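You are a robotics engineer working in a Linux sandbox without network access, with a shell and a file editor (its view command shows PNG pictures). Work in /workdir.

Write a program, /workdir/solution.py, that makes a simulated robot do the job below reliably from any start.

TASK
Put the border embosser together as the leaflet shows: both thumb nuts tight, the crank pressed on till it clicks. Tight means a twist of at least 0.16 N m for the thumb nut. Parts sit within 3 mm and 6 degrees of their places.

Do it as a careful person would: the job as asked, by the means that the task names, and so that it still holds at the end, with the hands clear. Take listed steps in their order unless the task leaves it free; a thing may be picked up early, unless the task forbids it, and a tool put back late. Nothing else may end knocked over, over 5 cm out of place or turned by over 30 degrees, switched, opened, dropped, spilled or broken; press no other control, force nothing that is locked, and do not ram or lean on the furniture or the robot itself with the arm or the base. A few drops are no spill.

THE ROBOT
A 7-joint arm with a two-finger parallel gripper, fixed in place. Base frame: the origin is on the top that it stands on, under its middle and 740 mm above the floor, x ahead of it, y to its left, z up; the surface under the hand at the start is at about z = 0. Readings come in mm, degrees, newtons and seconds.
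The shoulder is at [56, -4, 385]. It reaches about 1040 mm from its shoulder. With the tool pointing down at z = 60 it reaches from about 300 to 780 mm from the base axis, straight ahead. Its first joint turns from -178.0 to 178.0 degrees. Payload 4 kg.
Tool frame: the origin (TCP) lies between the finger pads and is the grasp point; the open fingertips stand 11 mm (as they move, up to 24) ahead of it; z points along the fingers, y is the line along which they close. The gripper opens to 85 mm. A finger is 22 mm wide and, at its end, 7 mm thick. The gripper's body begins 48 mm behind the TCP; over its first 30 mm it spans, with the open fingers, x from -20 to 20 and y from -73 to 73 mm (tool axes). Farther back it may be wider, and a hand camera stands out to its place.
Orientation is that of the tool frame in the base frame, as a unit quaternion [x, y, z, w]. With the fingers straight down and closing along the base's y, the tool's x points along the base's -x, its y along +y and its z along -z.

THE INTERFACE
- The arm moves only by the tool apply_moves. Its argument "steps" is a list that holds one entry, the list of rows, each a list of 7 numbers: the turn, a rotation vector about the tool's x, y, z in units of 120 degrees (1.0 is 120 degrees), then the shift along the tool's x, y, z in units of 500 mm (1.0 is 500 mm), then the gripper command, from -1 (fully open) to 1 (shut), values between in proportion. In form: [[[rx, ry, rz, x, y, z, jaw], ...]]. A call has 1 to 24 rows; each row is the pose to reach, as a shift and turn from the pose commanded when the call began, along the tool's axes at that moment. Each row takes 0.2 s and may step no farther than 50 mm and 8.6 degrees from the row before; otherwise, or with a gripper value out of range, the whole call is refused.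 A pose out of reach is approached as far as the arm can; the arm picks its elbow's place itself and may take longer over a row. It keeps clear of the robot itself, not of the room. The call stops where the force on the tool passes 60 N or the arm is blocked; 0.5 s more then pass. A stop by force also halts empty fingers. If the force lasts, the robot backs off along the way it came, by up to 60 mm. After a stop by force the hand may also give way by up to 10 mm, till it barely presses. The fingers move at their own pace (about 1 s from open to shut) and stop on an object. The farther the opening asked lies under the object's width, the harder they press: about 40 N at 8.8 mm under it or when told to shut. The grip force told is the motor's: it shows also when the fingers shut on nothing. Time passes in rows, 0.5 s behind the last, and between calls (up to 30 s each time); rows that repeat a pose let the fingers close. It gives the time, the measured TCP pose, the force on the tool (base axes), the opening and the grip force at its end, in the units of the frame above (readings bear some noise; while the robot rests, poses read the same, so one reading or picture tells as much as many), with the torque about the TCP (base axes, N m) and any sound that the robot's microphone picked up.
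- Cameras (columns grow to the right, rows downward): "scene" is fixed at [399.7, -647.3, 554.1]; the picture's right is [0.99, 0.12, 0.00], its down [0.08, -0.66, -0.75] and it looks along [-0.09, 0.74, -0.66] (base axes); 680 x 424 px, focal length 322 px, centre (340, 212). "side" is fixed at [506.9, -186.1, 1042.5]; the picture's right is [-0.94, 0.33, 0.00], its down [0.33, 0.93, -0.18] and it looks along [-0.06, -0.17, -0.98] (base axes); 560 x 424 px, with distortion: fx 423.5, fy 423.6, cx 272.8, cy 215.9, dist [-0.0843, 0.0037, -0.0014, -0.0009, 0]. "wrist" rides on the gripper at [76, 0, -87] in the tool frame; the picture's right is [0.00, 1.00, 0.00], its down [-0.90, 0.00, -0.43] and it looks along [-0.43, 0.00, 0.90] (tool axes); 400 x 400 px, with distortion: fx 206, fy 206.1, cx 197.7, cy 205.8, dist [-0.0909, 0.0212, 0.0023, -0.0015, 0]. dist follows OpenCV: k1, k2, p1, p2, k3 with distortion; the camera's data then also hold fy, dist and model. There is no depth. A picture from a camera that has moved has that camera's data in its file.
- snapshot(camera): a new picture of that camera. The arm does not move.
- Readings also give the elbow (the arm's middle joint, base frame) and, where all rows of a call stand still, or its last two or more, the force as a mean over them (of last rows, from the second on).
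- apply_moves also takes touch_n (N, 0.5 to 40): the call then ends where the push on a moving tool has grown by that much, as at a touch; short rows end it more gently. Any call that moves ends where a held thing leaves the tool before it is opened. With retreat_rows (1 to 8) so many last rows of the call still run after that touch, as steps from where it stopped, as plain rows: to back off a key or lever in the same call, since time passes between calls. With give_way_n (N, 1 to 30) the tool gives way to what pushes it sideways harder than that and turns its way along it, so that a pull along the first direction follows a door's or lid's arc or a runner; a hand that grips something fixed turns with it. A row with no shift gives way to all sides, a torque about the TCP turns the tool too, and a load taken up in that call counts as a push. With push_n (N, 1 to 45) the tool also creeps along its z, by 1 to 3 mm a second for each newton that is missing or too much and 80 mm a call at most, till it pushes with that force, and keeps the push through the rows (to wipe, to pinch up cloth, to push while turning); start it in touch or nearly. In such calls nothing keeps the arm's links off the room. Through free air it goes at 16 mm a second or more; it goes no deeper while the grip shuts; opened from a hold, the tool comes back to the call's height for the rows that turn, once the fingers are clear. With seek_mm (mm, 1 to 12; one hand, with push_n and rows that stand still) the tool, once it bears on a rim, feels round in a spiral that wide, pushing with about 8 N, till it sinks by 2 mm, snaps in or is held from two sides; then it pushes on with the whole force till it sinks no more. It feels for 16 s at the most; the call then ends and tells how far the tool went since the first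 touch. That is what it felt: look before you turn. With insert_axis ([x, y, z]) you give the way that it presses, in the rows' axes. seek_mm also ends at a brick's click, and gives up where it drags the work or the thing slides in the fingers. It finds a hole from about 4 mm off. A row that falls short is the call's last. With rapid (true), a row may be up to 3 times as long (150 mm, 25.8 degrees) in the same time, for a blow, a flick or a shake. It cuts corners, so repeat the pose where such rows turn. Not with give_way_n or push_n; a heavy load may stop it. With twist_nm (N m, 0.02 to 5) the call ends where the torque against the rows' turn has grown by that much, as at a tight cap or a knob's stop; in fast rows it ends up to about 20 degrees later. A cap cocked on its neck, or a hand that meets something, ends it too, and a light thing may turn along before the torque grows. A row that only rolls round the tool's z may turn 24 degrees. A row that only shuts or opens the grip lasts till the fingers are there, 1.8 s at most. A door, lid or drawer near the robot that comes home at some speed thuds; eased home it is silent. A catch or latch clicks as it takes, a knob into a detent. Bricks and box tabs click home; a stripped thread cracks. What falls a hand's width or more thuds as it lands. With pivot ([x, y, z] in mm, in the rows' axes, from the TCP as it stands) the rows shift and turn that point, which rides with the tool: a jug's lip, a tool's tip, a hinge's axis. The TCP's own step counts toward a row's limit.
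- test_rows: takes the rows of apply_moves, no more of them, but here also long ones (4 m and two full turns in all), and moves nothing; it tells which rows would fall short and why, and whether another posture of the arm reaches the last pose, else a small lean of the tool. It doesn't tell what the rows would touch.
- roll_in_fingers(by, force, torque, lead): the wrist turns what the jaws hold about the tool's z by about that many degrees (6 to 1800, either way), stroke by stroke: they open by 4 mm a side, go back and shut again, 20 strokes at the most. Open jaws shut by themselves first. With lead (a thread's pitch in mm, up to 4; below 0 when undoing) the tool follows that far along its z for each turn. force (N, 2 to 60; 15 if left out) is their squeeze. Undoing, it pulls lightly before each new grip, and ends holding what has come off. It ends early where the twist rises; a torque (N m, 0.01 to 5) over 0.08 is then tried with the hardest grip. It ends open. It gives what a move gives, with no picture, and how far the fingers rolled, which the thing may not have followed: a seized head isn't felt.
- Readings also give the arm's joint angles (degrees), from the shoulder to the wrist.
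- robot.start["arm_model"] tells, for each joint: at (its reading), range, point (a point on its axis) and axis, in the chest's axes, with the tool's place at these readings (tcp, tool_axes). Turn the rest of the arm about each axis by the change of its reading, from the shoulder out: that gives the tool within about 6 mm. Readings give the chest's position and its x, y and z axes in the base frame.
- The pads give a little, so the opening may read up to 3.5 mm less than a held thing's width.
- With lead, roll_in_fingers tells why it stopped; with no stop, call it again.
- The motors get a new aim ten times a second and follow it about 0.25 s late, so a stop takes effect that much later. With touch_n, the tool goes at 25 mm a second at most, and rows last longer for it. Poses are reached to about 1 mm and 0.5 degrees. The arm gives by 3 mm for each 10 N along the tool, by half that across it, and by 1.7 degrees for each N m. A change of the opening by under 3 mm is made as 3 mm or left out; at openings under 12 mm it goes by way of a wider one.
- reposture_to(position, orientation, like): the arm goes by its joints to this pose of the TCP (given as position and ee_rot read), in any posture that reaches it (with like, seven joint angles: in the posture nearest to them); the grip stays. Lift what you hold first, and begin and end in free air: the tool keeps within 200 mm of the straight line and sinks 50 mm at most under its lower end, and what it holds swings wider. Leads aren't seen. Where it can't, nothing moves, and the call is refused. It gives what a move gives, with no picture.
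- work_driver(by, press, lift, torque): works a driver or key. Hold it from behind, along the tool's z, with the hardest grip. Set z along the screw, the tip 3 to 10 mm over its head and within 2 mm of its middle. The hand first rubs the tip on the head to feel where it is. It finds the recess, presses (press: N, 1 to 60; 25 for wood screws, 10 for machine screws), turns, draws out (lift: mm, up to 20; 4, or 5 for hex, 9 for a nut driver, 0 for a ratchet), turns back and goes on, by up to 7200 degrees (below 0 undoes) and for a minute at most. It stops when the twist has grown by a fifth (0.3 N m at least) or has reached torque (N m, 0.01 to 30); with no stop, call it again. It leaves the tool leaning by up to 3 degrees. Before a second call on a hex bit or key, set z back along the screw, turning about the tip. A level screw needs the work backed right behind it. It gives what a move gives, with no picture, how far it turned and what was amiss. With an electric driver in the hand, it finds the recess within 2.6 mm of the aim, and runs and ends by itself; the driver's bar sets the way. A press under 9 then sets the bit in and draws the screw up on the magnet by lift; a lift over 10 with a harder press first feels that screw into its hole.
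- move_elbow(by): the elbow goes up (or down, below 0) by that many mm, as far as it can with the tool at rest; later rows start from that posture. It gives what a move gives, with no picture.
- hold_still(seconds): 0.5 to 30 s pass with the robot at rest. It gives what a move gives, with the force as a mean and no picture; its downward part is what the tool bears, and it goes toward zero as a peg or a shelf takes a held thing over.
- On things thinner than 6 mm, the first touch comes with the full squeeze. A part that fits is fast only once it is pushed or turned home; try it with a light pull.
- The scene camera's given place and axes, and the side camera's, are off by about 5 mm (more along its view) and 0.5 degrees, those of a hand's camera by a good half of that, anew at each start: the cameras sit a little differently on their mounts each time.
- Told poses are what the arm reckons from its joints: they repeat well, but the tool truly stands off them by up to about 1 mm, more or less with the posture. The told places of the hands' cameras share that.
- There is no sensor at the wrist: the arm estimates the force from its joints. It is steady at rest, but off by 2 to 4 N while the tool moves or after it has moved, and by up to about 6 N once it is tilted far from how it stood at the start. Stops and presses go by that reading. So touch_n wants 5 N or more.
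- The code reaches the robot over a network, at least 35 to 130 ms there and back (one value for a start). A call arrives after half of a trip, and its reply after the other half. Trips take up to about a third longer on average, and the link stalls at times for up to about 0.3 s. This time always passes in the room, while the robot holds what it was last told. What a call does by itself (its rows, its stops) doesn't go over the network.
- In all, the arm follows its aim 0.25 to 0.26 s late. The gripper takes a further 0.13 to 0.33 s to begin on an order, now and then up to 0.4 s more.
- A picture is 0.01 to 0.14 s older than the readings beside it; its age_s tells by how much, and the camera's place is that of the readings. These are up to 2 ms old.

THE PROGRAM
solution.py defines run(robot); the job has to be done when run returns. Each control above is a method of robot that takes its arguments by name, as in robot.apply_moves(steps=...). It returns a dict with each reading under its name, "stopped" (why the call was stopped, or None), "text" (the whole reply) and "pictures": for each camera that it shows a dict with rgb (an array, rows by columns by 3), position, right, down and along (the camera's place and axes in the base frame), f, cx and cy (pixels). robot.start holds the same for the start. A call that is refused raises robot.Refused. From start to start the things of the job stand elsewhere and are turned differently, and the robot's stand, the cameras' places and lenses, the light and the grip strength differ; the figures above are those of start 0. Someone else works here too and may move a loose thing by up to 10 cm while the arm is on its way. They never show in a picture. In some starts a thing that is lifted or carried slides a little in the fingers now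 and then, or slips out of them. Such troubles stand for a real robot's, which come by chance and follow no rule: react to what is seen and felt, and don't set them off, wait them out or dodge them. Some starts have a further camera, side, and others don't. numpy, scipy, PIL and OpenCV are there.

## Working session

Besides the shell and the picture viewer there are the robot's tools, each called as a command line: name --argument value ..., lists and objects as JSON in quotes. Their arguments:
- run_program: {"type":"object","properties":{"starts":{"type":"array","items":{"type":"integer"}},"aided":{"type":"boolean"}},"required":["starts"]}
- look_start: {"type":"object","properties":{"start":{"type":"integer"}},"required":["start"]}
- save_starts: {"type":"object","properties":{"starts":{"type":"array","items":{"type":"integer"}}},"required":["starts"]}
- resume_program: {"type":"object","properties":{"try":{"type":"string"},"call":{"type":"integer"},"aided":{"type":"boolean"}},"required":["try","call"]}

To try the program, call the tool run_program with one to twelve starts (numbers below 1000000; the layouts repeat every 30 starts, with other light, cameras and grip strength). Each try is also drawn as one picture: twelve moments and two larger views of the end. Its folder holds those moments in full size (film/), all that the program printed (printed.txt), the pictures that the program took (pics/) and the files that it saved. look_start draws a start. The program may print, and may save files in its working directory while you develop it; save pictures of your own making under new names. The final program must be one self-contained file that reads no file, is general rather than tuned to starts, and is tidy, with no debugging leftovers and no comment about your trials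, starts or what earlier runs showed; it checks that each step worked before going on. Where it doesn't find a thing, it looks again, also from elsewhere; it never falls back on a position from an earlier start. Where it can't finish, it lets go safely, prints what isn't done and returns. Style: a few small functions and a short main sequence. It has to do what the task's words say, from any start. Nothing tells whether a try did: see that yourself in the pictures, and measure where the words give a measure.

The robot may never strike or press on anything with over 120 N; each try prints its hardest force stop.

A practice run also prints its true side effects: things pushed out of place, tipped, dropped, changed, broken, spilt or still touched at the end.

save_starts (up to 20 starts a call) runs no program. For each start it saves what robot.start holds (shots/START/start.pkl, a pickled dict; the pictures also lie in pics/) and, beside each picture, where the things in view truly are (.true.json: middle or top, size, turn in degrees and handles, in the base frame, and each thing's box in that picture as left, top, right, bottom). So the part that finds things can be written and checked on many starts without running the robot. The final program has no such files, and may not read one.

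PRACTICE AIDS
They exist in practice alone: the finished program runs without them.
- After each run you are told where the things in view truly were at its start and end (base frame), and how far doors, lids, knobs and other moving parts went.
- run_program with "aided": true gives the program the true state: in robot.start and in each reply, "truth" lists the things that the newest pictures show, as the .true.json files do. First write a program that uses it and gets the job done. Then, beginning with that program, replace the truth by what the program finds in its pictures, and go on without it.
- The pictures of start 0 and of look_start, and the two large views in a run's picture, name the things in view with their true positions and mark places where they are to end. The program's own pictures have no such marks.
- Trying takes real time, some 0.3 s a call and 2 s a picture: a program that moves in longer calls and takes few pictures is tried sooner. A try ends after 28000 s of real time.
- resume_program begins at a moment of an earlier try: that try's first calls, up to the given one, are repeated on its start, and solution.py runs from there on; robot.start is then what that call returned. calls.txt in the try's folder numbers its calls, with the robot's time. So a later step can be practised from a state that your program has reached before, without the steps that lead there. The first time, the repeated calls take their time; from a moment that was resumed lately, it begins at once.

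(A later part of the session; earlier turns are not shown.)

```bash
cd /workdir && cat src/i_work.py src/j_job.py
```

```text
# ---------------------------------------------------------------- looking and handling

FAR, NEAR = [(-50, 0, 190)], [(-20, -45, 110), (-20, 45, 110)]  # where a thing is kept, in tool axes, to look at it


class Worker:
    """The arm with its wrist camera, and what it knows of the table."""

    def __init__(self, robot):
        self.robot, self.arm = robot, Arm(robot)
        self.camera = Camera(robot.start["pictures"]["wrist"], self.arm.pose[:3, 3])
        self.table, self.chance = None, np.random.default_rng(0)

    def look(self):
        self.arm.settle()
        return View(self.robot.snapshot(camera="wrist")["pictures"]["wrist"], self.camera, self.arm.pose, self.arm.opening)

    def travel(self, goal, part=None, held=None):
        """Goes over all things to the goal, or to as far above it as they require."""
        arm = self.arm
        load = hand_points(round(max(arm.jaws, arm.opening)))
        if part:
            load = np.vstack([load, apply(held, part.shape.points)])
        relief = Relief(self.table.things(part), self.table.board.middle, 15, 4, 500)
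        for last_try in (bool(part), True):
            way = way_over(relief, arm.pose, goal, load, CARRY if part else CRUISE)
            step = 25 if part else 45
            rows = between(arm.pose, way[0], step) + [way[0]] + thinned(way, step) + [way[-1]]
            if (last_try or not arm.twisted) and arm.can_follow(rows):
                break
            if last_try:
                raise Failed("a place is out of reach")
            arm.recentre(self.table.park)
        count = 24 if min(map(tilt_of, rows)) > 160 else 3
        for first in range(0, len(rows), count):
            if not arm.follow(rows[first:first + count]):
                raise Failed("the arm was stopped on its way")
            if self.table.near_wall(arm.reply["elbow"]):
                arm.raise_elbow()

    def look_from(self, tool):
        self.travel(tool)
        return self.look()

    def look_at(self, point, spots_):
        """Pictures of the point, from the best vantage that the arm reaches."""
        self.arm.jaws = OPEN
        for tools in vantages(self.table, point, spots_, self.arm.pose):
            with contextlib.suppress(Failed):
                return [self.look_from(tool) for tool in sorted(tools, key=lambda each: distance(each, self.arm.pose))]
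        return [self.look()]

    def find_table(self):
        """Finds the kit in the start's pictures, or else in new ones, and checks it from above."""
        views = [View(each, Camera(each, each["position"])) for each in self.robot.start["pictures"].values()]
        over = self.arm.pose[:3, 3] * (1, 1, 0) + 380 * UP
        for roll in (0, 120, -120, None):
            for frame in find_kit(views)[:2]:
                self.table = Table(frame)
                self.arm.recentre(self.table.park)
                view = self.look()
                self.table.show([view], self.table.base)
                self.table = Table(narrow_down(BASE, [view], frame, (50, 12), (12, 4)))
                self.camera.gains = MAT_COLOUR / self.table.mat_colour([view])
                if self.table.find_base([self.look()]):
                    return
            if roll is not None:
                self.arm.recentre(downward(over, roll))
                views = [self.look()]
        raise Failed("the kit was not found")

    def learn_camera(self):
        """Looks at the base from four sides to learn how the wrist camera sits and sees colours."""
        base = self.table.base.pose
        stands = ((-60, -25, 117), -100, 0), ((0, 0, 150), 0, 12), ((0, -70, 117), 0, 0), ((60, -25, 117), 100, 0)
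        views = [self.look_from(downward(apply(base, place), roll) @ spin(y=pitch)) for place, roll, pitch in stands]
        self.table = Table(calibrate(self.camera, views, base))
        self.camera.gains = MAT_COLOUR / self.table.mat_colour(views)

    def survey(self):
        """Pictures of the whole board and the table round it, each time from a little elsewhere."""
        points = lattice((-120, 90), range(-360, 361, 180), [0])[:, [1, 0, 2]][[0, 1, 2, 3, 4, 9, 8, 7, 6, 5]]
        points[:, :2] += self.chance.uniform(-30, 30, 2)
        return [view for point in apply(self.table.board.pose, points) for view in self.look_at(point, FAR)]

    def take_stock(self):
        """Forgets the parts that are gone and looks for all that are missing."""
        table, views = self.table, self.survey()
        if table.leaflet.shape is LEAFLET_ROOM:
            table.find_leaflet(views)
            table.find_board(views)
        table.find_base(table.nearest_views(views, table.base.middle, table.base) or views)
        doubtful, tried = [part for part in table.loose if part.share <= SURE], []
        table.loose = [part for part in table.loose if part.share > SURE and not table.is_gone(part, views)]
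        for least in (0.42, 0):
            for part in table.candidates(views) + doubtful:
                seen = any(kind is part.shape and np.linalg.norm(part.middle - middle) < 13 for kind, middle in tried)
                if part.share > least and table.missing(part.shape) and table.is_new(part) and not seen:
                    tried.append((part.shape, part.middle))
                    table.loose.append(part)
                    if part.share < 0.38 or not table.by_the_mat(part.middle):
                        self.inspect(part)

    def get_ready(self):
        self.find_table()
        self.learn_camera()
        self.take_stock()

    def inspect(self, part):
        """Measures a loose part and its neighbours from close by; tells whether it is there."""
        views = self.look_at(part.middle, NEAR)
        for other in self.table.next_to(part):
            if len(self.table.nearest_views(views, other.middle, other)) == 2:
                self.table.review(other, views)
        return self.table.review(part, views)

    def locate(self, kind):
        """A loose part of this kind, measured from close by; where one is missing, it is searched for first."""
        for _ in range(3):
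            if self.table.missing(kind):
                self.take_stock()
            parts = [each for each in self.table.loose if each.shape is kind]
            part = min(parts, key=lambda each: tilt_of(each.pose) / 200 + each.tries / 5 - each.share, default=None)
            if part and self.inspect(part):
                return part
        raise Failed(f"no {kind.name} was found")

    def pick(self, part, plan):
        """Grips the part; returns its pose in tool axes."""
        arm, kind = self.arm, part.shape
        part.pose = part.pose @ plan.pick.turn
        view = self.look_from(part.pose @ plan.grip)
        if self.table.is_gone(part, [view]):
            self.table.loose.remove(part)
            raise Failed(f"the {kind.name} is no longer there")
        part.pose = refine(kind, [view], part.pose, LEVEL + np.eye(6) * 2, (2, 1.5))
        tool = part.pose @ plan.grip
        arm.jaws = plan.width + 2 * plan.pick.gap
        arm.follow([shift(z=arm.pose[2, 3] - tool[2, 3]) @ tool] * 3)
        if not arm.feel(tool, 10):
            raise Failed(f"the fingers met something above the {kind.name}")
        arm.grip(plan.width - 9)
        if abs(arm.opening - plan.width + 0.7) > 2.5:
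            raise Failed(f"the fingers did not close on the {kind.name}")
        held = inverse(plan.grip)
        return shift(*(inverse(arm.pose) @ part.pose - held)[:3, 3] * (1, 0, 1)) @ held

    def put(self, part, held, stance):
        """Carries the held part to the stance's goal and lowers it home."""
        arm, (seat, host, _) = self.arm, stance.goal
        aim = lambda: host.pose @ seat.place @ stance.turn @ inverse(held)
        aside = shift(*host.pose[:3, 0] * seat.aside)
        hover = aside @ shift(z=seat.depth + 8 + 25 * bool(seat.aside))
        self.travel(hover @ aim(), part, held)
        for _ in range(3):
            if not (arm.holding and arm.feel(hover @ aim(), 10) and arm.holding):
                raise Failed(f"the {part.shape.name} did not get to its place")
            view = self.look()
            self.table.show([view], part)
            held = find_held(part.shape, view, arm.pose, held)
            part.pose = arm.pose @ held
            if host is self.table.base and not self.table.find_base([view]):
                raise Failed("the base is not where it was")
            if self.lower(aim(), seat, aside):
                part.pose = arm.pose @ held
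                return
            arm.move(shift(z=seat.depth + 4) @ aim(), 8)
        raise Failed(f"the {part.shape.name} did not go in")

    def lower(self, tool, seat, aside):
        """Lowers the tool till it touches, and feels for the hole if that is too early; tells whether it got there."""
        arm, mouth, under = self.arm, shift(z=seat.depth + 4) @ tool, shift(z=-3) @ tool
        allowed = min(4.5, 0.6 * seat.depth) or 8
        too_high = lambda: arm.holding and arm.pose[2, 3] - tool[2, 3] > allowed
        arm.follow(between(arm.pose, aside @ mouth, 6) + [aside @ mouth, mouth, mouth] + between(mouth, under, 4), touch_n=7)
        for touch in (10, 14):
            if too_high():
                arm.move(under, 3, touch_n=touch)
        if seat.depth and too_high():
            arm.follow([arm.pose] * 3, push_n=12, seek_mm=4, insert_axis=(-arm.pose[2, :3]).tolist())
        return arm.holding and not too_high()

    def come_down_on(self, seat, height):
        """Brings the upright tool slowly to this height over a seat; tells whether it met nothing."""
        tool = downward(apply(self.table.base.pose @ seat.place, (0, 0, height)))
        self.travel(shift(z=30) @ tool)
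        self.arm.follow([shift(z=self.arm.pose[2, 3] - tool[2, 3]) @ tool] * 2)
        return self.arm.feel(tool, 5)

    def let_go(self, opening):
        """Opens the fingers where they are and draws them straight up."""
        arm = self.arm
        arm.grip(max(opening, arm.opening))
        arm.move(shift(z=max(45, 125 - arm.pose[2, 3])) @ arm.pose, 12)
        arm.jaws = OPEN

    def move_part(self, part, plan):
        """Takes the part to the plan's goal; if it will not go there, it is put back."""
        gap = plan.pick.gap
        try:
            held = self.pick(part, plan)
            source = self.arm.pose
            try:
                self.arm.rise(12, 6)
                self.put(part, held, plan.put)
                gap = plan.put.gap
            except Failed:
                self.put_back(part, held, source)
                raise
        finally:
            self.let_go(plan.width + 2 * gap)

    def put_back(self, part, held, tool):
        """Lowers the part where it was taken; one that has left the fingers counts as missing."""
        arm = self.arm
        if arm.holding:
            with contextlib.suppress(Failed):
                self.travel(tool, part, held)
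        if arm.holding:
            arm.feel(shift(z=tool[2, 3] - arm.pose[2, 3]) @ arm.pose, 6)
        part.pose = arm.pose @ held
        if not arm.holding:
            self.table.loose.remove(part)

    def check_base(self, views):
        """Measures the base in these views, or else from farther off; returns views that show it."""
        for _ in range(3):
            if self.table.find_base(views):
                return views
            views = self.look_at(self.table.base.middle + self.chance.uniform(-30, 30, 3) * (1, 1, 0), FAR + NEAR)
        raise Failed("the base was lost from sight")

    def confirm(self, number, sunk=0.0):
        """Looks whether a part sits in this seat, and notes it; till the plate is on, parts may also get lost."""
        table, (kind, place, *_) = self.table, SEATS[number]
        part = Thing(kind, table.base.pose @ shift(z=-sunk) @ place)
        table.fitted[number] = part
        loose, table.loose = table.loose, [each for each in table.loose if np.linalg.norm(each.middle - part.middle) > 13]
        views = self.check_base(self.look_at(part.middle, NEAR))
        if not table.sits(part, views):
            del table.fitted[number]
            table.loose = loose
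        if all(each.shape is not PLATE for each in table.fitted.values()):
            table.fitted = {k: each for k, each in table.fitted.items() if k == number or not table.is_gone(each, views)}
        return number in table.fitted

    def stand_back(self):
        self.let_go(self.arm.opening)
        self.arm.recentre(self.table.park)


# ---------------------------------------------------------------- the job

def advance(worker, seat, jitter):
    """Moves a part to the seat or halfway there, or moves what lies in its way; tells whether one got to the seat."""
    part = worker.locate(seat.kind)
    part.tries += 1
    for each in (part, *worker.table.next_to(part)):
        plan = plan_move(worker.table, each, seat if each is part else None, jitter)
        if plan:
            worker.move_part(each, plan)
            part.tries -= plan.put.goal.seat is not seat
            return plan.put.goal.seat is seat
    raise Failed(f"there is no way to take the {seat.kind.name}")


def fill_seat(worker, number):
    """Brings a part into this seat and looks whether it sits there; each attempt varies the grip more."""
    seat, trouble = SEATS[number], "it does not sit right"
    for attempt in range(16):
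        try:
            if attempt % 5 == 4:
                worker.take_stock()
            if not advance(worker, seat, lambda: worker.chance.uniform(0, min(2, 0.4 * attempt))):
                continue
        except Failed as error:
            trouble = error
        if worker.confirm(number):
            return
    raise Failed(f"the {seat.kind.name} is not in its place: {trouble}")


def tighten(worker, number):
    """Screws the nut down till the torque has stopped the hand three times running."""
    arm = worker.arm
    for _ in range(3):
        arm.jaws, stops = 40, []
        if worker.come_down_on(SEATS[number], 1.5 + tip_depth(28)):
            while len(stops) < 7 and stops[-3:] != [True] * 3:
                stops.append(arm.screw(720, NUT_TORQUE))
        worker.let_go(40)
        if worker.confirm(number, NUT_RUN) and stops[-3:] == [True] * 3:
            return
    raise Failed("a thumb nut is not tight")


def press_crank(worker, number):
    """Presses on the hub with shut fingers till the crank clicks."""
    arm = worker.arm
    for push in (35, 42, 45):
        arm.grip(0)
        worker.come_down_on(SEATS[number], 15 + tip_depth(0))
        arm.follow([arm.pose] * 12, push_n=push)
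        worker.let_go(0)
        if worker.confirm(number, CRANK_RUN) and any("snap" in sound or "click" in sound for sound in arm.heard):
            return
    raise Failed("the crank has not clicked home")


def assemble(worker):
    """Fills the seats in the leaflet's order, going back to any that has lost its part."""
    for _ in range(len(SEATS) + 6):
        number = min(set(range(len(SEATS))) - set(worker.table.fitted))
        worker.arm.heard.clear()
        fill_seat(worker, number)
        if SEATS[number].kind is NUT:
            tighten(worker, number)
        if SEATS[number].kind is CRANK:
            return press_crank(worker, number)
    raise Failed("the parts do not stay in their places")


def run(robot):
    worker = Worker(robot)
    try:
        worker.get_ready()
        assemble(worker)
    except (Failed, robot.Refused) as error:
        print("The embosser is not finished:", error)
    if worker.table:
        worker.stand_back()
```

```bash
cd /workdir && cat src/a_head.py src/b_shape.py src/c_parts.py
```

```text
"""Assembles the border embosser as its leaflet shows.

Parts are found by fitting their shapes to the edges in the wrist camera's pictures. A part that
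lies askew or cannot be taken from straight above is first stood upright at a free place.
Lengths are in mm, angles in degrees, poses are 4 x 4 matrices.
"""
import collections
import contextlib
import functools
import itertools

import cv2
import numpy as np
from scipy.ndimage import maximum_filter1d
from scipy.spatial import cKDTree
from scipy.spatial.transform import Rotation

UP = np.array([0.0, 0.0, 1.0])
MAT_COLOUR = (85, 100, 122)
PALETTE = {  # each paint's colours from shade to highlight, where the mat looks like MAT_COLOUR
    "mat": [(42, 50, 62), MAT_COLOUR, (115, 135, 162)],
    "wood": [(100, 85, 62), (208, 181, 136), (290, 255, 195)],
    "block": [(52, 41, 31), (113, 84, 58), (208, 160, 110), (270, 215, 150)],
    "teal": [(35, 54, 54), (114, 146, 138), (185, 230, 217)],
    "red": [(55, 18, 24), (115, 36, 48), (150, 80, 86), (195, 140, 142)],
    "bronze": [(46, 42, 42), (42, 30, 19), (95, 58, 28), (180, 116, 60), (235, 175, 100), (300, 260, 170)],
    "brass": [(58, 55, 38), (75, 65, 30), (150, 105, 35), (215, 172, 77), (290, 270, 160)],
    "dark": [(15, 16, 18), (47, 46, 46), (78, 76, 76)],
    "pale": [(100, 100, 100), (170, 168, 164), (300, 300, 295)],
    "steel": [(100, 98, 95), (180, 175, 170), (300, 300, 300)],
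}
PAINTS = list(PALETTE)


class Failed(Exception):
    """A step did not work."""


# ---------------------------------------------------------------- poses

def pose(place=(0, 0, 0), turn=(0, 0, 0)):
    """Pose from a place and a rotation vector or matrix."""
    out = np.eye(4)
    turn = np.asarray(turn, float)
    out[:3, :3] = turn if turn.ndim == 2 else cv2.Rodrigues(np.radians(turn))[0]
    out[:3, 3] = place
    return out


def shift(x=0, y=0, z=0):
    return pose((x, y, z))


def spin(x=0, y=0, z=0):
    return pose(turn=(x, y, z))


def inverse(frame):
    return pose(-frame[:3, :3].T @ frame[:3, 3], frame[:3, :3].T)


def apply(frame, points):
    return np.asarray(points, float) @ frame[:3, :3].T + frame[:3, 3]


def turn_of(frame):
    return Rotation.from_matrix(frame[:3, :3]).as_rotvec(degrees=True)


def unit(vector):
    return vector / (np.linalg.norm(vector, axis=-1, keepdims=True) + 1e-12)


def wrap(angle):
    return (angle + 180) % 360 - 180


def heading(vector):
    return np.degrees(np.arctan2(vector[1], vector[0]))


def tilt_of(frame):
    return np.degrees(np.arccos(np.clip(frame[2, 2], -1, 1)))


def distance(a, b):
    return np.linalg.norm(a[:3, 3] - b[:3, 3])


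def levelled(frame, height):
    return pose((*frame[:2, 3], height), (0, 0, heading(frame[:3, 0])))


def axes(y, z):
    """Rotation matrix with this z axis and its y axis as near as can be to the given one."""
    z = unit(np.asarray(z, float))
    x = unit(np.cross(y, z))
    return np.column_stack([x, np.cross(z, x), z])


# ---------------------------------------------------------------- shapes

def steps(low, high, gap, least=2):
    """Middles of equal pieces, each about gap long."""
    count = int(max(least, round((high - low) / gap)))
    return low + (np.arange(count) + 0.5) * (high - low) / count


def lattice(*ranges):
    return np.stack(np.meshgrid(*ranges, indexing="ij"), -1).reshape(-1, len(ranges)).astype(float)


def ring(x, radius, z, gap):
    """Points and tangents of a level circle."""
    angle = steps(0, 2 * np.pi, gap / radius, 10)
    cos, sin, length = np.cos(angle), np.sin(angle), 2 * np.pi * radius / len(angle)
    return np.c_[x + radius * cos, radius * sin, z + 0 * cos, -sin * length, cos * length, 0 * cos]


def segment(a, b, gap):
    span = np.subtract(b, a, dtype=float)
    share = steps(0, 1, gap / np.linalg.norm(span), 1)[:, None]
    return np.c_[a + share * span, np.tile(span / len(share), (len(share), 1))]


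class Box:
    def __init__(self, x, y, width, depth, bottom, top, paint=None):
        self.low = np.array([x - width / 2, y - depth / 2, bottom], float)
        self.high = np.array([x + width / 2, y + depth / 2, top], float)
        self.paint, self.profile = paint, []

    def edges(self, gap):
        corners = sorted(set(itertools.product(*zip(self.low, self.high))))
        return np.vstack([segment(a, b, gap) for a, b in itertools.combinations(corners, 2)
                          if sum(u != v for u, v in zip(a, b)) == 1])

    def patches(self, gap):
        """Points on the surface, with outward normals as long as their patch is large."""
        out = []
        for axis, (side, end) in itertools.product(range(3), ((-1, self.low), (1, self.high))):
            points = lattice(*[[end[k]] if k == axis else steps(self.low[k], self.high[k], gap, 1) for k in range(3)])
            area = np.delete(self.high - self.low, axis).prod() / len(points)
            out.append(np.c_[points, np.tile(np.eye(3)[axis] * side * area, (len(points), 1))])
        return np.vstack(out)

    def hides(self, points, rays, skin):
        a, b = (self.low + skin - points) / rays, (self.high - skin - points) / rays
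        return np.maximum(np.minimum(a, b).max(1), 0) < np.maximum(a, b).min(1)


class Round:
    """A turned piece on an upright axis at x, given by the (radius, height) corners of its flank."""

    def __init__(self, profile, paint=None, x=0.0):
        self.profile, self.paint, self.x = profile, paint, x

    def edges(self, gap):
        return np.vstack([ring(self.x, *corner, gap) for corner in (self.profile[0], self.profile[-1])])

    def patches(self, gap):
        corners = [(0, self.profile[0][1]), *self.profile, (0, self.profile[-1][1])]
        out = []
        for a, b in zip(corners, corners[1:]):
            for r, z, dr, dz in segment(a, b, gap):
                circle = ring(self.x, r, z, gap)
                length = np.linalg.norm(circle[:, 3:], axis=1)
                out.append(np.c_[circle[:, :3], circle[:, 4] * dz, -circle[:, 3] * dz, -dr * length])
        return np.vstack(out)

    def hides(self, points, rays, skin):
        off, flat = points[:, :2] - (self.x, 0), (rays[:, :2] ** 2).sum(1)
        mid = -(off * rays[:, :2]).sum(1) / flat
        hidden = False
        for (r0, bottom), (r1, top) in zip(self.profile, self.profile[1:]):
            half = np.sqrt(np.maximum(mid ** 2 - ((off ** 2).sum(1) - (min(r0, r1) - skin) ** 2) / flat, 0))
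            a, b = (bottom + skin - points[:, 2]) / rays[:, 2], (top - skin - points[:, 2]) / rays[:, 2]
            enter = np.maximum(np.maximum(mid - half, np.minimum(a, b)), 0)
            hidden = hidden | (enter < np.minimum(mid + half, np.maximum(a, b)))
        return hidden


def cylinder(radius, bottom, top, paint=None, x=0.0):
    return Round([(radius, bottom), (radius, top)], paint, x)


def surface(piece, gap):
    return np.vstack([piece.edges(gap)[:, :3], piece.patches(gap)[:, :3]])


class Shape:
    """A solid of boxes and turned pieces, with round holes (x, radius, height) and flat marks on it."""

    def __init__(self, pieces, holes=(), marks=(), gap=2.5):
        self.pieces = pieces
        edges = [each.edges(gap) for each in (*pieces, *marks)] + [ring(*hole, gap) for hole in holes]
        self.edges = np.vstack(edges)
        self.mirrored = np.vstack([(each[:, :3] - each[:, :3].mean(0)) * (k < len(pieces) and pieces[k].paint == "steel")
                                   for k, each in enumerate(edges)])
        self.flanks = np.vstack([np.zeros((0, 6))] + [segment((each.x, *a), (each.x, *b), gap) for each in pieces
                                                      for a, b in zip(each.profile, each.profile[1:])])
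        patches = [each.patches(1.8 * gap) for each in pieces]
        self.hulls = [(each.paint, each.edges(2 * gap + 5)[:, :3] if each.profile else lattice(*zip(each.low, each.high)))
                      for each in pieces]
        self.points = np.vstack([each.edges(gap)[:, :3] for each in pieces] + [each[:, :3] for each in patches])
        self.middle = (self.points.min(0) + self.points.max(0)) / 2
        self.radius = np.linalg.norm(self.points - self.middle, axis=1).max()
        self.patches = np.vstack([np.c_[each, np.full(len(each), PAINTS.index(piece.paint) if piece.paint else -1)]
                                  for piece, each in zip(pieces, patches)])
        for x, radius, z in holes:
            off = self.patches[:, :3] - (x, 0, z)
            self.patches[(np.hypot(off[:, 0], off[:, 1]) < radius) & (abs(off[:, 2]) < 0.1), 6] = -1
        self.patches = self.patches[self.patches[:, 6] >= 0]

    def skin(self):
        """Points close together all over the surface."""
        return np.vstack([surface(each, 1.8) for each in self.pieces]).astype(np.float32)

    def hides(self, points, eye):
        """Whether the solid stands between each point and the eye (all in its own axes)."""
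        rays = eye - points + 1e-9
        return np.any([piece.hides(points, rays, 0.1) for piece in self.pieces], axis=0)

    def outline(self, eye, up):
        """Points and tangents of the edges and contours that show; steel's lower edges mirror the floor."""
        x, r, z, _, dr, dz = self.flanks.T
        cos = (r - dr / dz * (z - eye[2])) / (np.hypot(eye[0] - x, eye[1]) + 1e-6)
        lines = [self.edges[self.mirrored @ up > -1]]
        for side in (1, -1):
            angle = np.arctan2(eye[1], eye[0] - x) + side * np.arccos(np.clip(cos, -1, 1))
            c, s = np.cos(angle), np.sin(angle)
            lines.append(np.c_[x + r * c, r * s, z, dr * c, dr * s, dz][abs(cos) < 1])
        lines = np.vstack(lines)
        return lines[~self.hides(lines[:, :3], eye)]

    def faces(self, eye, up):
        """Points, seen areas and paints of the patches that show; steel is pale only where it faces up."""
        points, normals, paints = self.patches[:, :3], self.patches[:, 3:6], self.patches[:, 6].astype(int)
        area = (normals * unit(eye - points)).sum(1)
        keep = (area > 0) & ((paints != PAINTS.index("steel")) | (unit(normals) @ up > 0.8))
        keep[keep] = ~self.hides(points[keep], eye)
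        return points[keep], area[keep], paints[keep]


class Thing:
    """A shape at a pose in the base frame, with the share of it that the pictures bore out."""

    def __init__(self, shape, place, share=1.0):
        self.shape, self.pose, self.share, self.tries = shape, place, share, 0

    @property
    def middle(self):
        return apply(self.pose, self.shape.middle)

    def hides(self, points, eye):
        ray, off = points.mean(0) - eye, self.middle - eye
        miss = np.linalg.norm(off - ray * np.clip(off @ ray / (ray @ ray), 0, 1))
        if miss > self.shape.radius + np.linalg.norm(np.ptp(points, axis=0)) / 2:
            return np.zeros(len(points), bool)
        back = inverse(self.pose)
        return self.shape.hides(apply(back, points), apply(back, eye))


# ---------------------------------------------------------------- the kit

# The pads close along the frame's y to this width, and bear on its z axis from low to high.
Hold = collections.namedtuple("Hold", "low high width frame", defaults=(np.eye(4),))


class Kind(Shape):
    """A sort of loose part: its shape, the paint it is told by and the ways it may lie and be held.

    Lies are the (tilt, roll) in which it rests by itself, leans those in which it may rest on something.
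    The part looks the same every period degrees about z; 0 means round.
    """

    def __init__(self, name, paint, pieces, holds, holes=(), lies=((90, 0),), leans=(), period=0, reversible=False, gap=2.0):
        super().__init__(pieces, holes, gap=gap)
        self.name, self.paint, self.holds, self.period = name, paint, holds, period
        self.flips = [np.eye(4)] + [shift(z=2 * self.middle[2]) @ spin(x=180)] * reversible
        self.mark = self.patches[self.patches[:, 6] == PAINTS.index(paint), :3].mean(0)
        self.lies, self.leans = [self.all_round(*each) for each in ((0, 0), *lies)], [self.all_round(*each) for each in leans]

    def all_round(self, tilt, roll=0):
        return [self.resting(spin(z=yaw) @ spin(y=tilt) @ spin(z=roll))
                for yaw in range(0, 360 if tilt % 180 else self.period or 1, 10 if self.radius > 40 else 20)]

    def resting(self, turn):
        """Turned so, with its paint over the origin and its lowest point at z = 0."""
        return shift(*-apply(turn, self.mark)[:2], -apply(turn, self.points)[:, 2].min()) @ turn


def roller(name, paint, length, tilts):
    pieces = [cylinder(3.7, 0, 16.5, "steel"), cylinder(14.8, 16.5, 51.5, paint), cylinder(3.7, 51.5, length, "steel")]
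    return Kind(name, paint, pieces, [Hold(18, 50, 30)], leans=[(tilt, 0) for tilt in tilts],
                reversible=length == 68, gap=2.5)


BUSH = Kind("bush", "bronze", [cylinder(7.2, 0, 8, "bronze"), cylinder(11, 8, 16.7, "bronze")],
            [Hold(8, 16.5, 22), Hold(0, 8, 14.5)], [(0, 4, 0), (0, 4, 16.7)],
            [(60, 0), (90, 0), (180, 0)], [(30, 0), (120, 0), (150, 0)])
NUT = Kind("thumb nut", "dark", [cylinder(8, 0, 3.5, "dark"), cylinder(14, 3.5, 14, "dark")], [Hold(4, 14, 28)],
           [(0, 4, 0), (0, 4, 14)], [(90, 0), (180, 0)], [(20, 0), (42, 0), (140, 0)])
BRASS = roller("brass roller", "brass", 86, (55, 72, 108))
RUBBER = roller("rubber roller", "dark", 68, (55, 72))
GUIDE = Kind("strip guide", "pale",
             [Box(0, 0, 20, 12, 0, 13, "pale")] + [Box(x, 0, 8.6, 12, 13, 52, "pale") for x in (5.7, -5.7)],
             [Hold(4, 50, 20, spin(z=90)), Hold(4, 50, 12)], lies=[(90, 0), (90, 90), (180, 0)], period=180, gap=2.5)
SLEEVE = Kind("spacer sleeve", "steel", [cylinder(9, 0, 46.5, "steel")], [Hold(2, 44.5, 18)],
              [(0, 4.1, 0), (0, 4.1, 46.5)], reversible=True)
PLATE = Kind("bridge plate", "teal", [Box(0, 0, 152, 30, 0, 8, "teal")], [Hold(0, 8, 30, shift(x)) for x in (0, 24, -24)],
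             [(x, r, z) for x, r in ((15.3, 7.4), (-15.3, 7.4), (62, 4.5), (-62, 4.5)) for z in (0, 8)],
             lies=[(90, 90)], period=180, reversible=True, gap=3)
CRANK = Kind("hand crank", "red",
             [cylinder(9.7, 0, 17.2, "steel"), Box(28, 0, 39.5, 10.5, 10.5, 16.5, "steel"),
              Round([(4.8, 16.5), (7, 22), (7, 41), (6, 44.5), (3, 46.3)], "red", x=41)],
             [*(Hold(0, 17, 20, spin(z=turn)) for turn in (0, 180)),
              *(Hold(22, 41, 14, shift(41) @ spin(z=turn)) for turn in (0, 90, 180, 270)),
              *(Hold(-8, 8, 17.2, shift(z=8.6) @ spin(y=90) @ spin(z=turn)) for turn in (90, 270))],
             [(0, 4, 0)], [(90, 86), (90, 274)], [(15, 0), (76, 80), (76, 280), (90, 97), (90, 263)], period=360, gap=2.5)
STOCK = {PLATE: 1, BRASS: 1, RUBBER: 1, CRANK: 1, GUIDE: 2, NUT: 2, BUSH: 4, SLEEVE: 2}

BASE = Shape([Box(0, 0, 164, 92, 0, 16, "teal"), Box(50, -32, 48, 16, 15.7, 16.05, "red"),
              cylinder(4, 16, 84, "steel", 62), cylinder(4, 16, 84, "steel", -62)], [(15.3, 7.6, 16), (-15.3, 7.6, 16)],
             [Box(0, y, 21.4, 13.4, 16, 16) for y in (29, -29)], gap=4)
BOARD = Shape([Box(0, -50, 700, 300, -8, 0, "mat")], gap=15)
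LAID_OUT = Shape([*BOARD.pieces, Box(0, 0, 164, 92, 0, 16, "teal"), Box(0, -102, 152, 30, 10, 18, "teal")], gap=10)
BLOCKS = Shape([Box(170, 30, 32, 32, 0, 17, "block"), Box(-170, 30, 32, 32, 0, 17, "block"),
                Box(40, -102, 8, 36, 0, 10, "block"), Box(-40, -102, 8, 36, 0, 10, "block"),
                Box(22, -163, 8, 18, 0, 11, "block")])
LEAFLET = Shape([Box(0, 148.5, 420, 297, -2, 0, "pale"), Box(0, 87, 420, 2, -172, -170)], gap=10)
LEAFLET_ROOM = Shape([Box(0, 200, 640, 160, 0, 270)], gap=40)
WALL = 660.0  # how far to the right of the base the room ends
WALL_TOPS = Shape([Box(0, 400, 900, 20, 325, 330), Box(WALL + 10, 100, 20, 700, 595, 600)], gap=40)
ROBOT = Shape([Box(15, 46, 210, 348, 0, 100, "dark"), cylinder(125, 0, 75, "pale"), cylinder(55, 100, 450, "pale", 60),
               Box(-60, 185, 70, 70, 100, 900, "mat")], gap=20)
MAT_TOP = 8.0

Seat = collections.namedtuple("Seat", "kind place depth aside", defaults=(0, 0))
SEATS = [  # the leaflet's order: where each part sits on the base, how deep it slides, how far aside it comes down
    Seat(BUSH, shift(-15.3, 0, 8), 8), Seat(BUSH, shift(15.3, 0, 8), 8),
    Seat(RUBBER, shift(-15.3, 0, 8.4), 16.5), Seat(BRASS, shift(15.3, 0, 8.4), 16.5, 3),
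    Seat(GUIDE, shift(0, 29, 8), 8), Seat(GUIDE, shift(0, -29, 8), 8),
    Seat(SLEEVE, shift(-62, 0, 16), 68), Seat(SLEEVE, shift(62, 0, 16), 68),
    Seat(PLATE, shift(0, 0, 62.5), 32),
    Seat(BUSH, shift(-15.3, 0, 62.5), 14), Seat(BUSH, shift(15.3, 0, 62.5), 32),
    Seat(NUT, shift(-62, 0, 78.7), 5.3), Seat(NUT, shift(62, 0, 78.7), 5.3),
    Seat(CRANK, shift(15.3, 0, 82.9), 11.5)]
HOLDERS = [Seat(PLATE, shift(0, -102, 10))]
HOLDERS += [Seat(kind, shift(x, 30, 0.5), 16.5) for kind in (BRASS, RUBBER) for x in (170, -170)]
HOLDERS += [Seat(CRANK, shift(22, -163) @ spin(z=yaw) @ shift(-26)) for yaw in range(-150, 181, 30) if yaw != 90]
NUT_RUN, CRANK_RUN = 8.2, 1.0  # a nut is screwed, and the crank pressed, so far down from its seat
PITCH, NUT_TORQUE = 1.25, 0.26
```

```bash
cd /workdir && cat src/d_view.py src/e_arm.py
```

```text
# ---------------------------------------------------------------- pictures

class Camera:
    """What is learnt about a camera: its pose from the TCP and the gains that even out its colours."""

    def __init__(self, picture, origin):
        frame = self.frame(picture, origin)
        self.mount = shift(*apply(inverse(frame), picture["position"]))
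        self.gains = np.ones(3)

    @staticmethod
    def frame(picture, origin):
        return pose(origin, np.column_stack([picture[key] for key in ("right", "down", "along")]))


def colour_features(colours):
    """Warmth, greenness and brightness, each in units of its spread on one paint."""
    red, green, blue = np.moveaxis(colours, -1, 0)
    total = red + green + blue + 30
    return np.stack([(red - blue) / total / 0.04, (green - (red + blue) / 2) / total / 0.02, np.log(total) / 0.22], -1)


class View:
    """One picture, with maps of how well each pixel fits an edge or a paint."""
    RIM, WAYS = 120, 8

    def __init__(self, picture, camera, tool=None, opening=None):
        self.picture, self.camera = picture, camera
        self.frame = camera.frame(picture, picture["position"] if tool is None else tool[:3, 3])
        self.image = cv2.GaussianBlur(picture["rgb"].astype(np.float32), (0, 0), 0.7)
        self.clear = np.zeros(self.image.shape[:2], np.uint8)
        self.clear[2:-2, 2:-2] = 1
        self.others, self.maps, self.taken = [], None, None
        if tool is not None:
            corners = [lattice(*zip(*box)) for box in hand_boxes(opening)[[0, 1, 2, 4, 5, 6]]]
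            corners += [lattice((-20, 20), (side * opening * 0.4, side * 110), (-35, -50)) for side in (1, -1)]
            self.clear[int(0.82 * len(self.clear)):] = 0
            self.clear[self.covered([apply(tool, each) for each in corners])] = 0

    @property
    def pose(self):
        return self.frame @ self.camera.mount

    def project(self, points, mount=None):
        local = apply(inverse(self.frame @ (self.camera.mount if mount is None else mount)), points)
        x, y = np.moveaxis(np.clip(local[..., :2] / np.maximum(local[..., 2:], 1), -1.6, 1.6), -1, 0)
        k1, k2, p1, p2, k3 = self.picture.get("dist", np.zeros(5))
        r = x * x + y * y
        radial = 1 + r * (k1 + r * (k2 + r * k3))
        u = x * radial + 2 * p1 * x * y + p2 * (r + 2 * x * x)
        v = y * radial + 2 * p2 * x * y + p1 * (r + 2 * y * y)
        f = self.picture["f"]
        return np.stack([f * u + self.picture["cx"], self.picture.get("fy", f) * v + self.picture["cy"]], -1)

    def covered(self, solids):
        """The pixels within the hull of any of these sets of points."""
        mask = np.zeros_like(self.clear)
        for points in solids:
            ahead = apply(inverse(self.pose), points)[:, 2] > 10
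            if ahead.sum() > 2:
                cv2.fillConvexPoly(mask, cv2.convexHull(np.round(self.project(points[ahead])).astype(np.int32)), 1)
        return mask > 0

    def at(self, image, pixels):
        rows, columns = image.shape[:2]
        return image[np.clip(np.rint(pixels[..., 1]), 0, rows - 1).astype(int),
                     np.clip(np.rint(pixels[..., 0]), 0, columns - 1).astype(int)]

    def likeness(self):
        """For each paint, how much each pixel looks like it."""
        features = colour_features(self.image * self.camera.gains).astype(np.float32)
        out = {}
        for paint, ramp in PALETTE.items():
            shades = np.vstack([np.linspace(a, b, 5) for a, b in zip(ramp, ramp[1:])])
            shades = colour_features(np.minimum(shades, 255 * self.camera.gains)).astype(np.float32)
            nearest = (features ** 2).sum(-1) + ((shades ** 2).sum(1) - 2 * features @ shades.T).min(-1)
            out[paint] = np.exp(-nearest / 4).astype(np.float16)
        return out

    def edginess(self):
        """For each way across, how much more than its surroundings each pixel looks like an edge."""
        image = np.sqrt(cv2.GaussianBlur(self.image, (0, 0), 0.8) + 10)
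        across, down = (cv2.Sobel(image, -1, *order) / 8 for order in ((1, 0), (0, 1)))
        slopes = [np.linalg.norm(across * np.cos(way) + down * np.sin(way), axis=2)
                  for way in np.arange(self.WAYS) * np.pi / self.WAYS]
        edges = [np.clip((slope - 0.5 * slopes[k - self.WAYS // 2]) / 0.6, 0, 1) for k, slope in enumerate(slopes)]
        return [(edge - np.maximum(cv2.GaussianBlur(edge, (0, 0), 5), 0.25)).astype(np.float16) for edge in edges]

    def expect(self, others):
        """Makes the maps: a pixel speaks for a paint as far as the other things do not account for it."""
        self.others = others
        like = self.likeness
        mat = self.covered([apply(each.pose, BOARD.points) for each in others if each.shape is BOARD])
        walls = cv2.morphologyEx(like["pale"].astype(np.float32), cv2.MORPH_OPEN, np.ones((45, 45)))
        backdrop = np.maximum(np.where(mat, like["mat"], like["wood"]), np.maximum(walls, 0.25))
        self.taken = np.zeros((*mat.shape, len(PAINTS)), bool)
        for k, paint in enumerate(PAINTS):
            mask = self.covered([apply(each.pose, hull) for each in others for own, hull in each.shape.hulls if own == paint])
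            mask = self.taken[..., k] = cv2.dilate(mask.astype(np.uint8), np.ones((5, 5))) > 0
            backdrop[mask] = np.maximum(backdrop[mask], like[paint][mask])
        printed = self.covered([apply(each.pose, LEAFLET.points) for each in others if each.shape is LEAFLET])
        backdrop[printed] = np.maximum(backdrop[printed], 0.6)
        layers = np.array([like[paint] - backdrop for paint in PAINTS] + self.edginess) * self.clear
        self.maps = np.pad((100 * layers).astype(np.int8), ((0, 0), (self.RIM, self.RIM), (self.RIM, self.RIM)))

    def cells(self, layers, pixels):
        """Flat indices into the maps."""
        _, rows, columns = self.maps.shape
        column, row = np.clip(np.rint(pixels).astype(int) + self.RIM, 0, (columns - 1, rows - 1)).T
        return (layers * rows + row) * columns + column

    def open_to(self, points):
        """Whether each point shows, as far as the hand and the other things go."""
        hidden = self.at(self.clear, self.project(points)) == 0
        for each in self.others if len(points) else ():
            hidden |= each.hides(points, self.pose[:3, 3])
        return ~hidden

    def faces(self, shape, place):
        """Points of the visible surface in the base frame, their paints, cells in the maps and areas."""
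        points, areas, paints = shape.faces(apply(inverse(place), self.pose[:3, 3]), place[2, :3])
        points = apply(place, points)
        return points, paints, self.cells(paints, self.project(points)), areas

    def lines(self, shape, place):
        """Model points of the visible outline, their pixels, normals in the picture and weights as areas."""
        lines = shape.outline(apply(inverse(place), self.pose[:3, 3]), place[2, :3])
        pixels = self.project(apply(place, lines[:, :3]))
        along = self.project(apply(place, lines[:, :3] + 0.1 * lines[:, 3:])) - pixels
        scale = np.linalg.norm(apply(place, shape.middle) - self.pose[:3, 3]) / self.picture["f"]
        return lines[:, :3], pixels, unit(along[:, ::-1] * (-1, 1)), 40 * scale * np.linalg.norm(along, axis=1)

    def tally(self, shape, place, shifts):
        """How well the shape fits at each of these small shifts from the pose."""
        _, _, cells, areas = self.faces(shape, place)
        _, pixels, normals, lengths = self.lines(shape, place)
        ways = np.rint(np.arctan2(normals[:, 1], normals[:, 0]) * self.WAYS / np.pi).astype(int) % self.WAYS
        cells = np.r_[cells, self.cells(len(PAINTS) + ways, pixels)]
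        middle = apply(place, shape.middle)
        moves = np.rint(self.project(middle + shifts) - self.project(middle)).astype(int) @ (1, self.maps.shape[2])
        moves, back = np.unique(moves, return_inverse=True)
        return (self.maps.take(moves[:, None] + cells, mode="clip") @ np.r_[areas, lengths].astype(np.float32))[back] / 100

    def rate(self, shape, place):
        """How much of the shape's paint and outline is found, how much of them shows and how much is hidden."""
        patches, paints, cells, areas = self.faces(shape, place)
        telling = ~self.at(self.taken, self.project(patches))[np.arange(len(paints)), paints]
        points, pixels, _, lengths = self.lines(shape, place)
        _, found, _, weights = self.match(shape, place, 1.5)
        scores = np.r_[self.maps.take(cells) / 100, weights * np.exp(-((found - pixels) ** 2).sum(1) / 0.8) - 0.2]
        shows = self.open_to(np.vstack([patches, apply(place, points)]))
        sizes = np.r_[areas * (0.3 + 0.7 * telling), lengths]
        return np.array([scores @ (sizes * shows), sizes @ shows, sizes @ ~shows])

    def match(self, shape, place, span):
        """For each outline point, the picture's edge within span pixels of it, and a weight."""
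        points, pixels, normals, _ = self.lines(shape, place)
        offsets = np.arange(-span - 1.5, span + 1.6, 0.25)
        grid = (pixels[:, None] + offsets[:, None] * normals[:, None]).astype(np.float32)
        colours = np.sqrt(np.maximum(cv2.remap(self.image, grid[..., 0], grid[..., 1], cv2.INTER_CUBIC), 0) + 10)
        slope = np.linalg.norm(colours[:, 8:] - colours[:, :-8], axis=2)
        left, mid, right, offsets = slope[:, :-4], slope[:, 2:-2], slope[:, 4:], offsets[6:-6]
        peaks = (mid >= slope[:, 1:-3]) & (mid >= slope[:, 3:-1])
        worth = peaks * mid / (mid + 1.5) * np.exp(-0.5 * (offsets / span) ** 2)
        best = np.arange(len(points)), worth.argmax(1)
        fine = np.clip((left - right)[best] / ((left - 2 * mid + right)[best] - 1e-6) / 4, -0.25, 0.25)
        weight = peaks[best] * np.clip(mid[best] - 0.3, 0, 1) * self.open_to(apply(place, points))
        return points, pixels + (offsets[best[1]] + fine)[:, None] * normals, normals, weight


FREE, LEVEL = np.diag((0.02, 0.02, 0.2, 0.05, 0.05, 0.02)), np.diag((0.02, 0.02, 10, 30, 30, 0.02))


def refine(shape, views, place, stiffness, spans=(4, 3, 2, 1.5)):
    """Moves a pose till the shape's outline lies on the pictures' edges; stiffness weighs its shift and turn."""
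    prior = place
    for span in spans:
        matches = [view.match(shape, place, span) for view in views]

        def misfit(change):
            moved = nudged(shape, place, change)
            off = np.r_[apply(moved, shape.middle) - apply(prior, shape.middle), turn_of(moved @ inverse(prior))]
            return np.concatenate([((view.project(apply(moved, points)) - found) * normals).sum(1)
                                   for view, (points, found, normals, _) in zip(views, matches)] + [stiffness @ off])
        place = nudged(shape, place, robust_step(misfit, 6, np.concatenate([m[3] for m in matches]), span / 4))
    return place


def nudged(shape, place, change):
    """The pose shifted, and turned about the shape's middle, in base axes."""
    middle = apply(place, shape.middle)
    return pose(middle + change[:3], change[3:]) @ shift(*-middle) @ place


def robust_step(misfit, count, weights, scale):
    """Gauss-Newton step that discounts outliers; misfits beyond the weights count in full."""
    start = misfit(np.zeros(count))
    slopes = np.column_stack([(misfit(row) - start) / 0.01 for row in np.eye(count) * 0.01])
    change, trust = np.zeros(count), np.ones(len(start))
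    for _ in range(5):
        trust[:len(weights)] = weights / (1 + ((start + slopes @ change)[:len(weights)] / scale) ** 2)
        change = -np.linalg.solve(slopes.T @ (slopes * trust[:, None]) + 1e-3 * np.eye(count), slopes.T @ (start * trust))
    return change


def rate(shape, views, place):
    """The evidence for the shape at this pose, as a share of what could have been seen."""
    found, shown, hidden = sum(view.rate(shape, place) for view in views)
    return found / (shown + 0.15 * hidden + 300)


def grid(reach, step, lifts=(0,)):
    span = np.arange(-reach, reach + 0.1, step)
    return lattice(span, span, lifts)


def search(shape, views, places, shifts):
    """Each of the poses at its best shift, the best fitting first."""
    tallies = np.array([sum(view.tally(shape, place, shifts) for view in views) for place in places])
    return [shift(*shifts[tallies[k].argmax()]) @ places[k] for k in np.argsort(-tallies.max(1))]


def narrow_down(shape, views, place, *stages):
    """Searches on the level, stage by stage; a stage is the reach of its shifts and of its turns."""
    for reach, turn in stages:
        turns = [nudged(shape, place, (0, 0, 0, 0, 0, yaw)) for yaw in np.linspace(-turn, turn, 9)]
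        place = search(shape, views, turns, grid(reach, reach / 10))[0]
    return place


def disc(radius):
    return cv2.getStructuringElement(cv2.MORPH_ELLIPSE, (2 * max(1, round(radius)) + 1,) * 2)


def spots(views, paint, frame, xs, ys, heights, size):
    """The places, on a grid in the frame, where the views agree on a blob of this paint; the best come first."""
    best = []
    for height in heights:
        points = apply(frame, lattice(xs, ys, [0])) * (1, 1, 0) + (0, 0, height)
        votes, seen = np.zeros((2, len(points)), np.float32)
        for view in views:
            pixels = view.project(points)
            votes += np.maximum(view.maps.take(view.cells(PAINTS.index(paint), pixels)), -10) / 100
            seen += view.at(view.clear, pixels)
        votes = (votes / (seen + 0.5)).reshape(len(xs), -1)
        votes = cv2.GaussianBlur(votes, (0, 0), size)
        votes -= np.maximum(cv2.morphologyEx(votes, cv2.MORPH_OPEN, disc(5 * size)), 0)
        peaks = np.flatnonzero(votes == cv2.dilate(votes, np.ones((9, 9))))
        best += [(votes.flat[k], points[k]) for k in peaks if votes.flat[k] > 0.05]
    return [point for _, point in sorted(best, key=lambda each: -each[0])]


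def apart(points, gap, count):
    """The first few points that lie at least a gap apart, seen from above."""
    out = []
    for point in points:
        if len(out) < count and all(np.linalg.norm((point - other)[:2]) > gap for other in out):
            out.append(point)
    return out


def calibrate(camera, views, base):
    """Finds the camera's mount together with the base's pose; the base stands level at its known height."""
    told = camera.mount
    for span in (8, 6, 4, 3, 2, 1.5):
        matches = [view.match(BASE, base, span) for view in views]

        def changed(change):
            return base @ pose((*change[:2], 0), (0, 0, change[2])), camera.mount @ pose(change[3:6], change[6:])

        def misfit(change):
            place, mount = changed(change)
            off = inverse(told) @ mount
            return np.concatenate([((view.project(apply(place, points), mount) - found) * normals).sum(1)
                                   for view, (points, found, normals, _) in zip(views, matches)]
                                  + [0.1 * off[:3, 3], turn_of(off)])
        base, camera.mount = changed(robust_step(misfit, 9, np.concatenate([m[3] for m in matches]), span / 4))
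    return base


# ---------------------------------------------------------------- the arm

SHOULDER = np.array([60.0, 0.0, 385.0])
UPPER_ARM, FOREARM, OPEN = 421.0, 314.0, 85.0
WRIST, EYE = (0, 0, -309), (76, 0, -87)  # in tool axes
CRUISE, CARRY = 100.0, 35.0  # least heights on the way, empty and with a part


def tip_depth(opening):
    """How far the fingertips stand ahead of the TCP."""
    return min(24.0, np.sqrt(57.15 ** 2 - (opening / 2 - 5.3) ** 2) - 32.4)


def hand_boxes(opening):
    """Boxes round the fingers (the first eight), the gripper's body, the wrist and the cameras."""
    half, tip = opening / 2, tip_depth(opening)
    finger = [((-11, half, tip - 20), (11, half + 8, tip)),
              ((-12, half, tip - 40), (12, half + 15, tip - 20)),
              ((-16, half + 2, tip - 58), (16, half + 30, tip - 38)),
              ((-20, max(0, half - 14), -78), (20, max(half + 31, 58), tip - 56))]
    other = [((a[0], -b[1], a[2]), (b[0], -a[1], b[2])) for a, b in finger]
    body = [((-20, -45, -78), (20, 45, -48)), ((-40, -45, -140), (40, 45, -72)), ((-48, -48, -360), (48, 48, -125)),
            ((35, -16, -120), (100, 16, -80)), ((-65, -20, -125), (-35, 20, -85)), ((35, -52, -155), (80, 52, -112))]
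    return np.array(finger + other + body, float)


def bearing(place):
    return heading(place[:3, 3] - SHOULDER)


def downward(point, roll=0.0):
    """Tool pose with the fingers straight down and the last joint at about this angle."""
    return pose(point, (0, 0, heading(SHOULDER - point) + roll)) @ spin(y=180)


def elbow_for(tool):
    """Where the elbow will be: high up, and swung to the side that the hand leans to."""
    span = apply(tool, WRIST) - SHOULDER
    length, side = np.linalg.norm(span), unit(np.cross(UP, span))
    along = (UPPER_ARM ** 2 - FOREARM ** 2 + length ** 2) / (2 * length)
    rise = unit(np.cross(span / length, side) - 1.6 * side * (side @ tool[:3, 2]))
    return SHOULDER + span / length * along + rise * np.sqrt(max(UPPER_ARM ** 2 - along ** 2, 0))


def roll_of(tool):
    """How far the tool is rolled from the middle of the last joint's range."""
    out = unit((apply(tool, WRIST) - SHOULDER) * (1, 1, 0))
    middle = axes(np.cross(out, UP), tool[:3, 2])
    return -heading(middle.T @ tool[:3, 0])


def reachable(tool):
    """Whether the arm takes this pose with its elbow up."""
    wrist = apply(tool, WRIST)
    span = wrist - SHOULDER
    return (262 < np.linalg.norm(span) < 715 and np.linalg.norm(span[:2]) > 200 and abs(roll_of(tool)) < 140
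            and unit(wrist - elbow_for(tool)) @ tool[:3, 2] > -0.25)


def part_way(start, goal, share):
    """A pose on the straight way; the roll never passes through the last joint's end."""
    roll = roll_of(goal) - roll_of(start)
    swing = turn_of(inverse(start) @ goal @ spin(z=roll))
    return pose(start[:3, 3] * (1 - share) + goal[:3, 3] * share,
                (start @ spin(*swing * share) @ spin(z=-roll * share))[:3, :3])


def between(start, goal, step=45.0, turn=8.0):
    """Poses on the straight way to the goal, no farther apart than step and turn."""
    angle = 11 * np.linalg.norm(turn_of(inverse(start) @ part_way(start, goal, 0.1)))
    count = int(np.ceil(max(1, distance(start, goal) / step, angle / turn)))
    return [part_way(start, goal, k / count) for k in range(1, count + 1)]


def thinned(poses, step, turn=8.0):
    """Rows along a chain of poses, each as long as step and turn allow."""
    fine = [each for a, b in zip(poses, poses[1:]) for each in between(a, b, step / 4, turn / 4)]
    rows = [poses[0]]
    for this, following in zip(fine, fine[1:]):
        if distance(rows[-1], following) > step or np.linalg.norm(turn_of(inverse(rows[-1]) @ following)) > turn:
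            rows.append(this)
    return rows[1:] + [poses[-1]]


class Arm:
    """Moves the robot to poses in its base frame and keeps its last readings."""

    def __init__(self, robot):
        self.robot, self.jaws, self.heard = robot, OPEN, []
        self.read(robot.start)

    def read(self, reply):
        self.reply, self.opening = reply, reply["opening"]
        self.heard.append(str(reply.get("heard")))
        self.pose = pose(reply["position"], Rotation.from_quat(reply["ee_rot"]).as_matrix())

    @property
    def holding(self):
        return self.opening > self.jaws + 4 and self.reply["finger_force"] > 5

    @property
    def twisted(self):
        """Whether the elbow has swung out or the wrist has flipped."""
        joints = self.reply["joint angles"]
        return abs(joints[2]) > 60 or abs(joints[4]) > 110

    def steps(self, poses):
        """Rows for these poses; their turns run on past half a circle."""
        rows, turn = [], np.zeros(3)
        for each in inverse(self.pose) @ np.array(poses):
            short = turn_of(each)
            turn = min(short, short - 360 * unit(short), key=lambda option: np.linalg.norm(option - turn))
            rows.append(np.r_[turn / 120, each[:3, 3] / 500, np.clip(1 - 2 * self.jaws / OPEN, -1, 1)].tolist())
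        return [rows]

    def can_follow(self, poses):
        some = [poses[round(k)] for k in np.linspace(0, len(poses) - 1, min(24, len(poses)))]
        return "every row" in self.robot.test_rows(steps=self.steps(some))["text"]

    def follow(self, poses, **options):
        """Goes through the poses; tells whether nothing stopped it."""
        rows = list(poses)
        while rows:
            rows[:1] = between(self.pose, rows[0], 49, 8.5)
            self.read(self.robot.apply_moves(steps=self.steps(rows[:24]), **options))
            if self.reply["stopped"]:
                return False
            rows = rows[24:]
        return True

    def move(self, goal, step=45.0, **options):
        return self.follow(between(self.pose, goal, step), **options)

    def feel(self, goal, step):
        """Moves gently to the goal, unless it meets something twice; tells whether it got there."""
        for _ in range(2):
            self.follow(between(self.pose, goal, step) + [goal], touch_n=8)
            if distance(self.pose, goal) < 2 or "blocked" in (self.reply["stopped"] or ""):
                break
        return distance(self.pose, goal) < 2

    def rise(self, height, step=45.0):
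        return self.move(shift(z=height) @ self.pose, step)

    def grip(self, opening):
        self.jaws = opening
        self.follow([self.pose])

    def screw(self, angle, torque):
        """Rolls the thing between the fingers down its thread; tells whether the torque stopped it."""
        self.read(self.robot.roll_in_fingers(by=angle, torque=torque, lead=PITCH))
        self.jaws = self.opening
        return "torque" in (self.reply["stopped"] or "")

    def settle(self):
        self.read(self.robot.hold_still(seconds=0.5))

    def raise_elbow(self):
        with contextlib.suppress(self.robot.Refused):
            self.read(self.robot.move_elbow(by=300))

    def recentre(self, tool):
        """Goes high up to this upright pose, in the plain posture: elbow up, wrist unflipped."""
        self.rise(max(0, tool[2, 3] - self.pose[2, 3]))
        for _ in range(2):
            try:
                return self.read(self.robot.reposture_to(
                    position=tool[:3, 3].tolist(), orientation=Rotation.from_matrix(tool[:3, :3]).as_quat().tolist(),
                    like=[float(bearing(tool)), 25, 0, 90, 0, 65, float(roll_of(tool))]))
            except self.robot.Refused:
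                self.move(tool)
```

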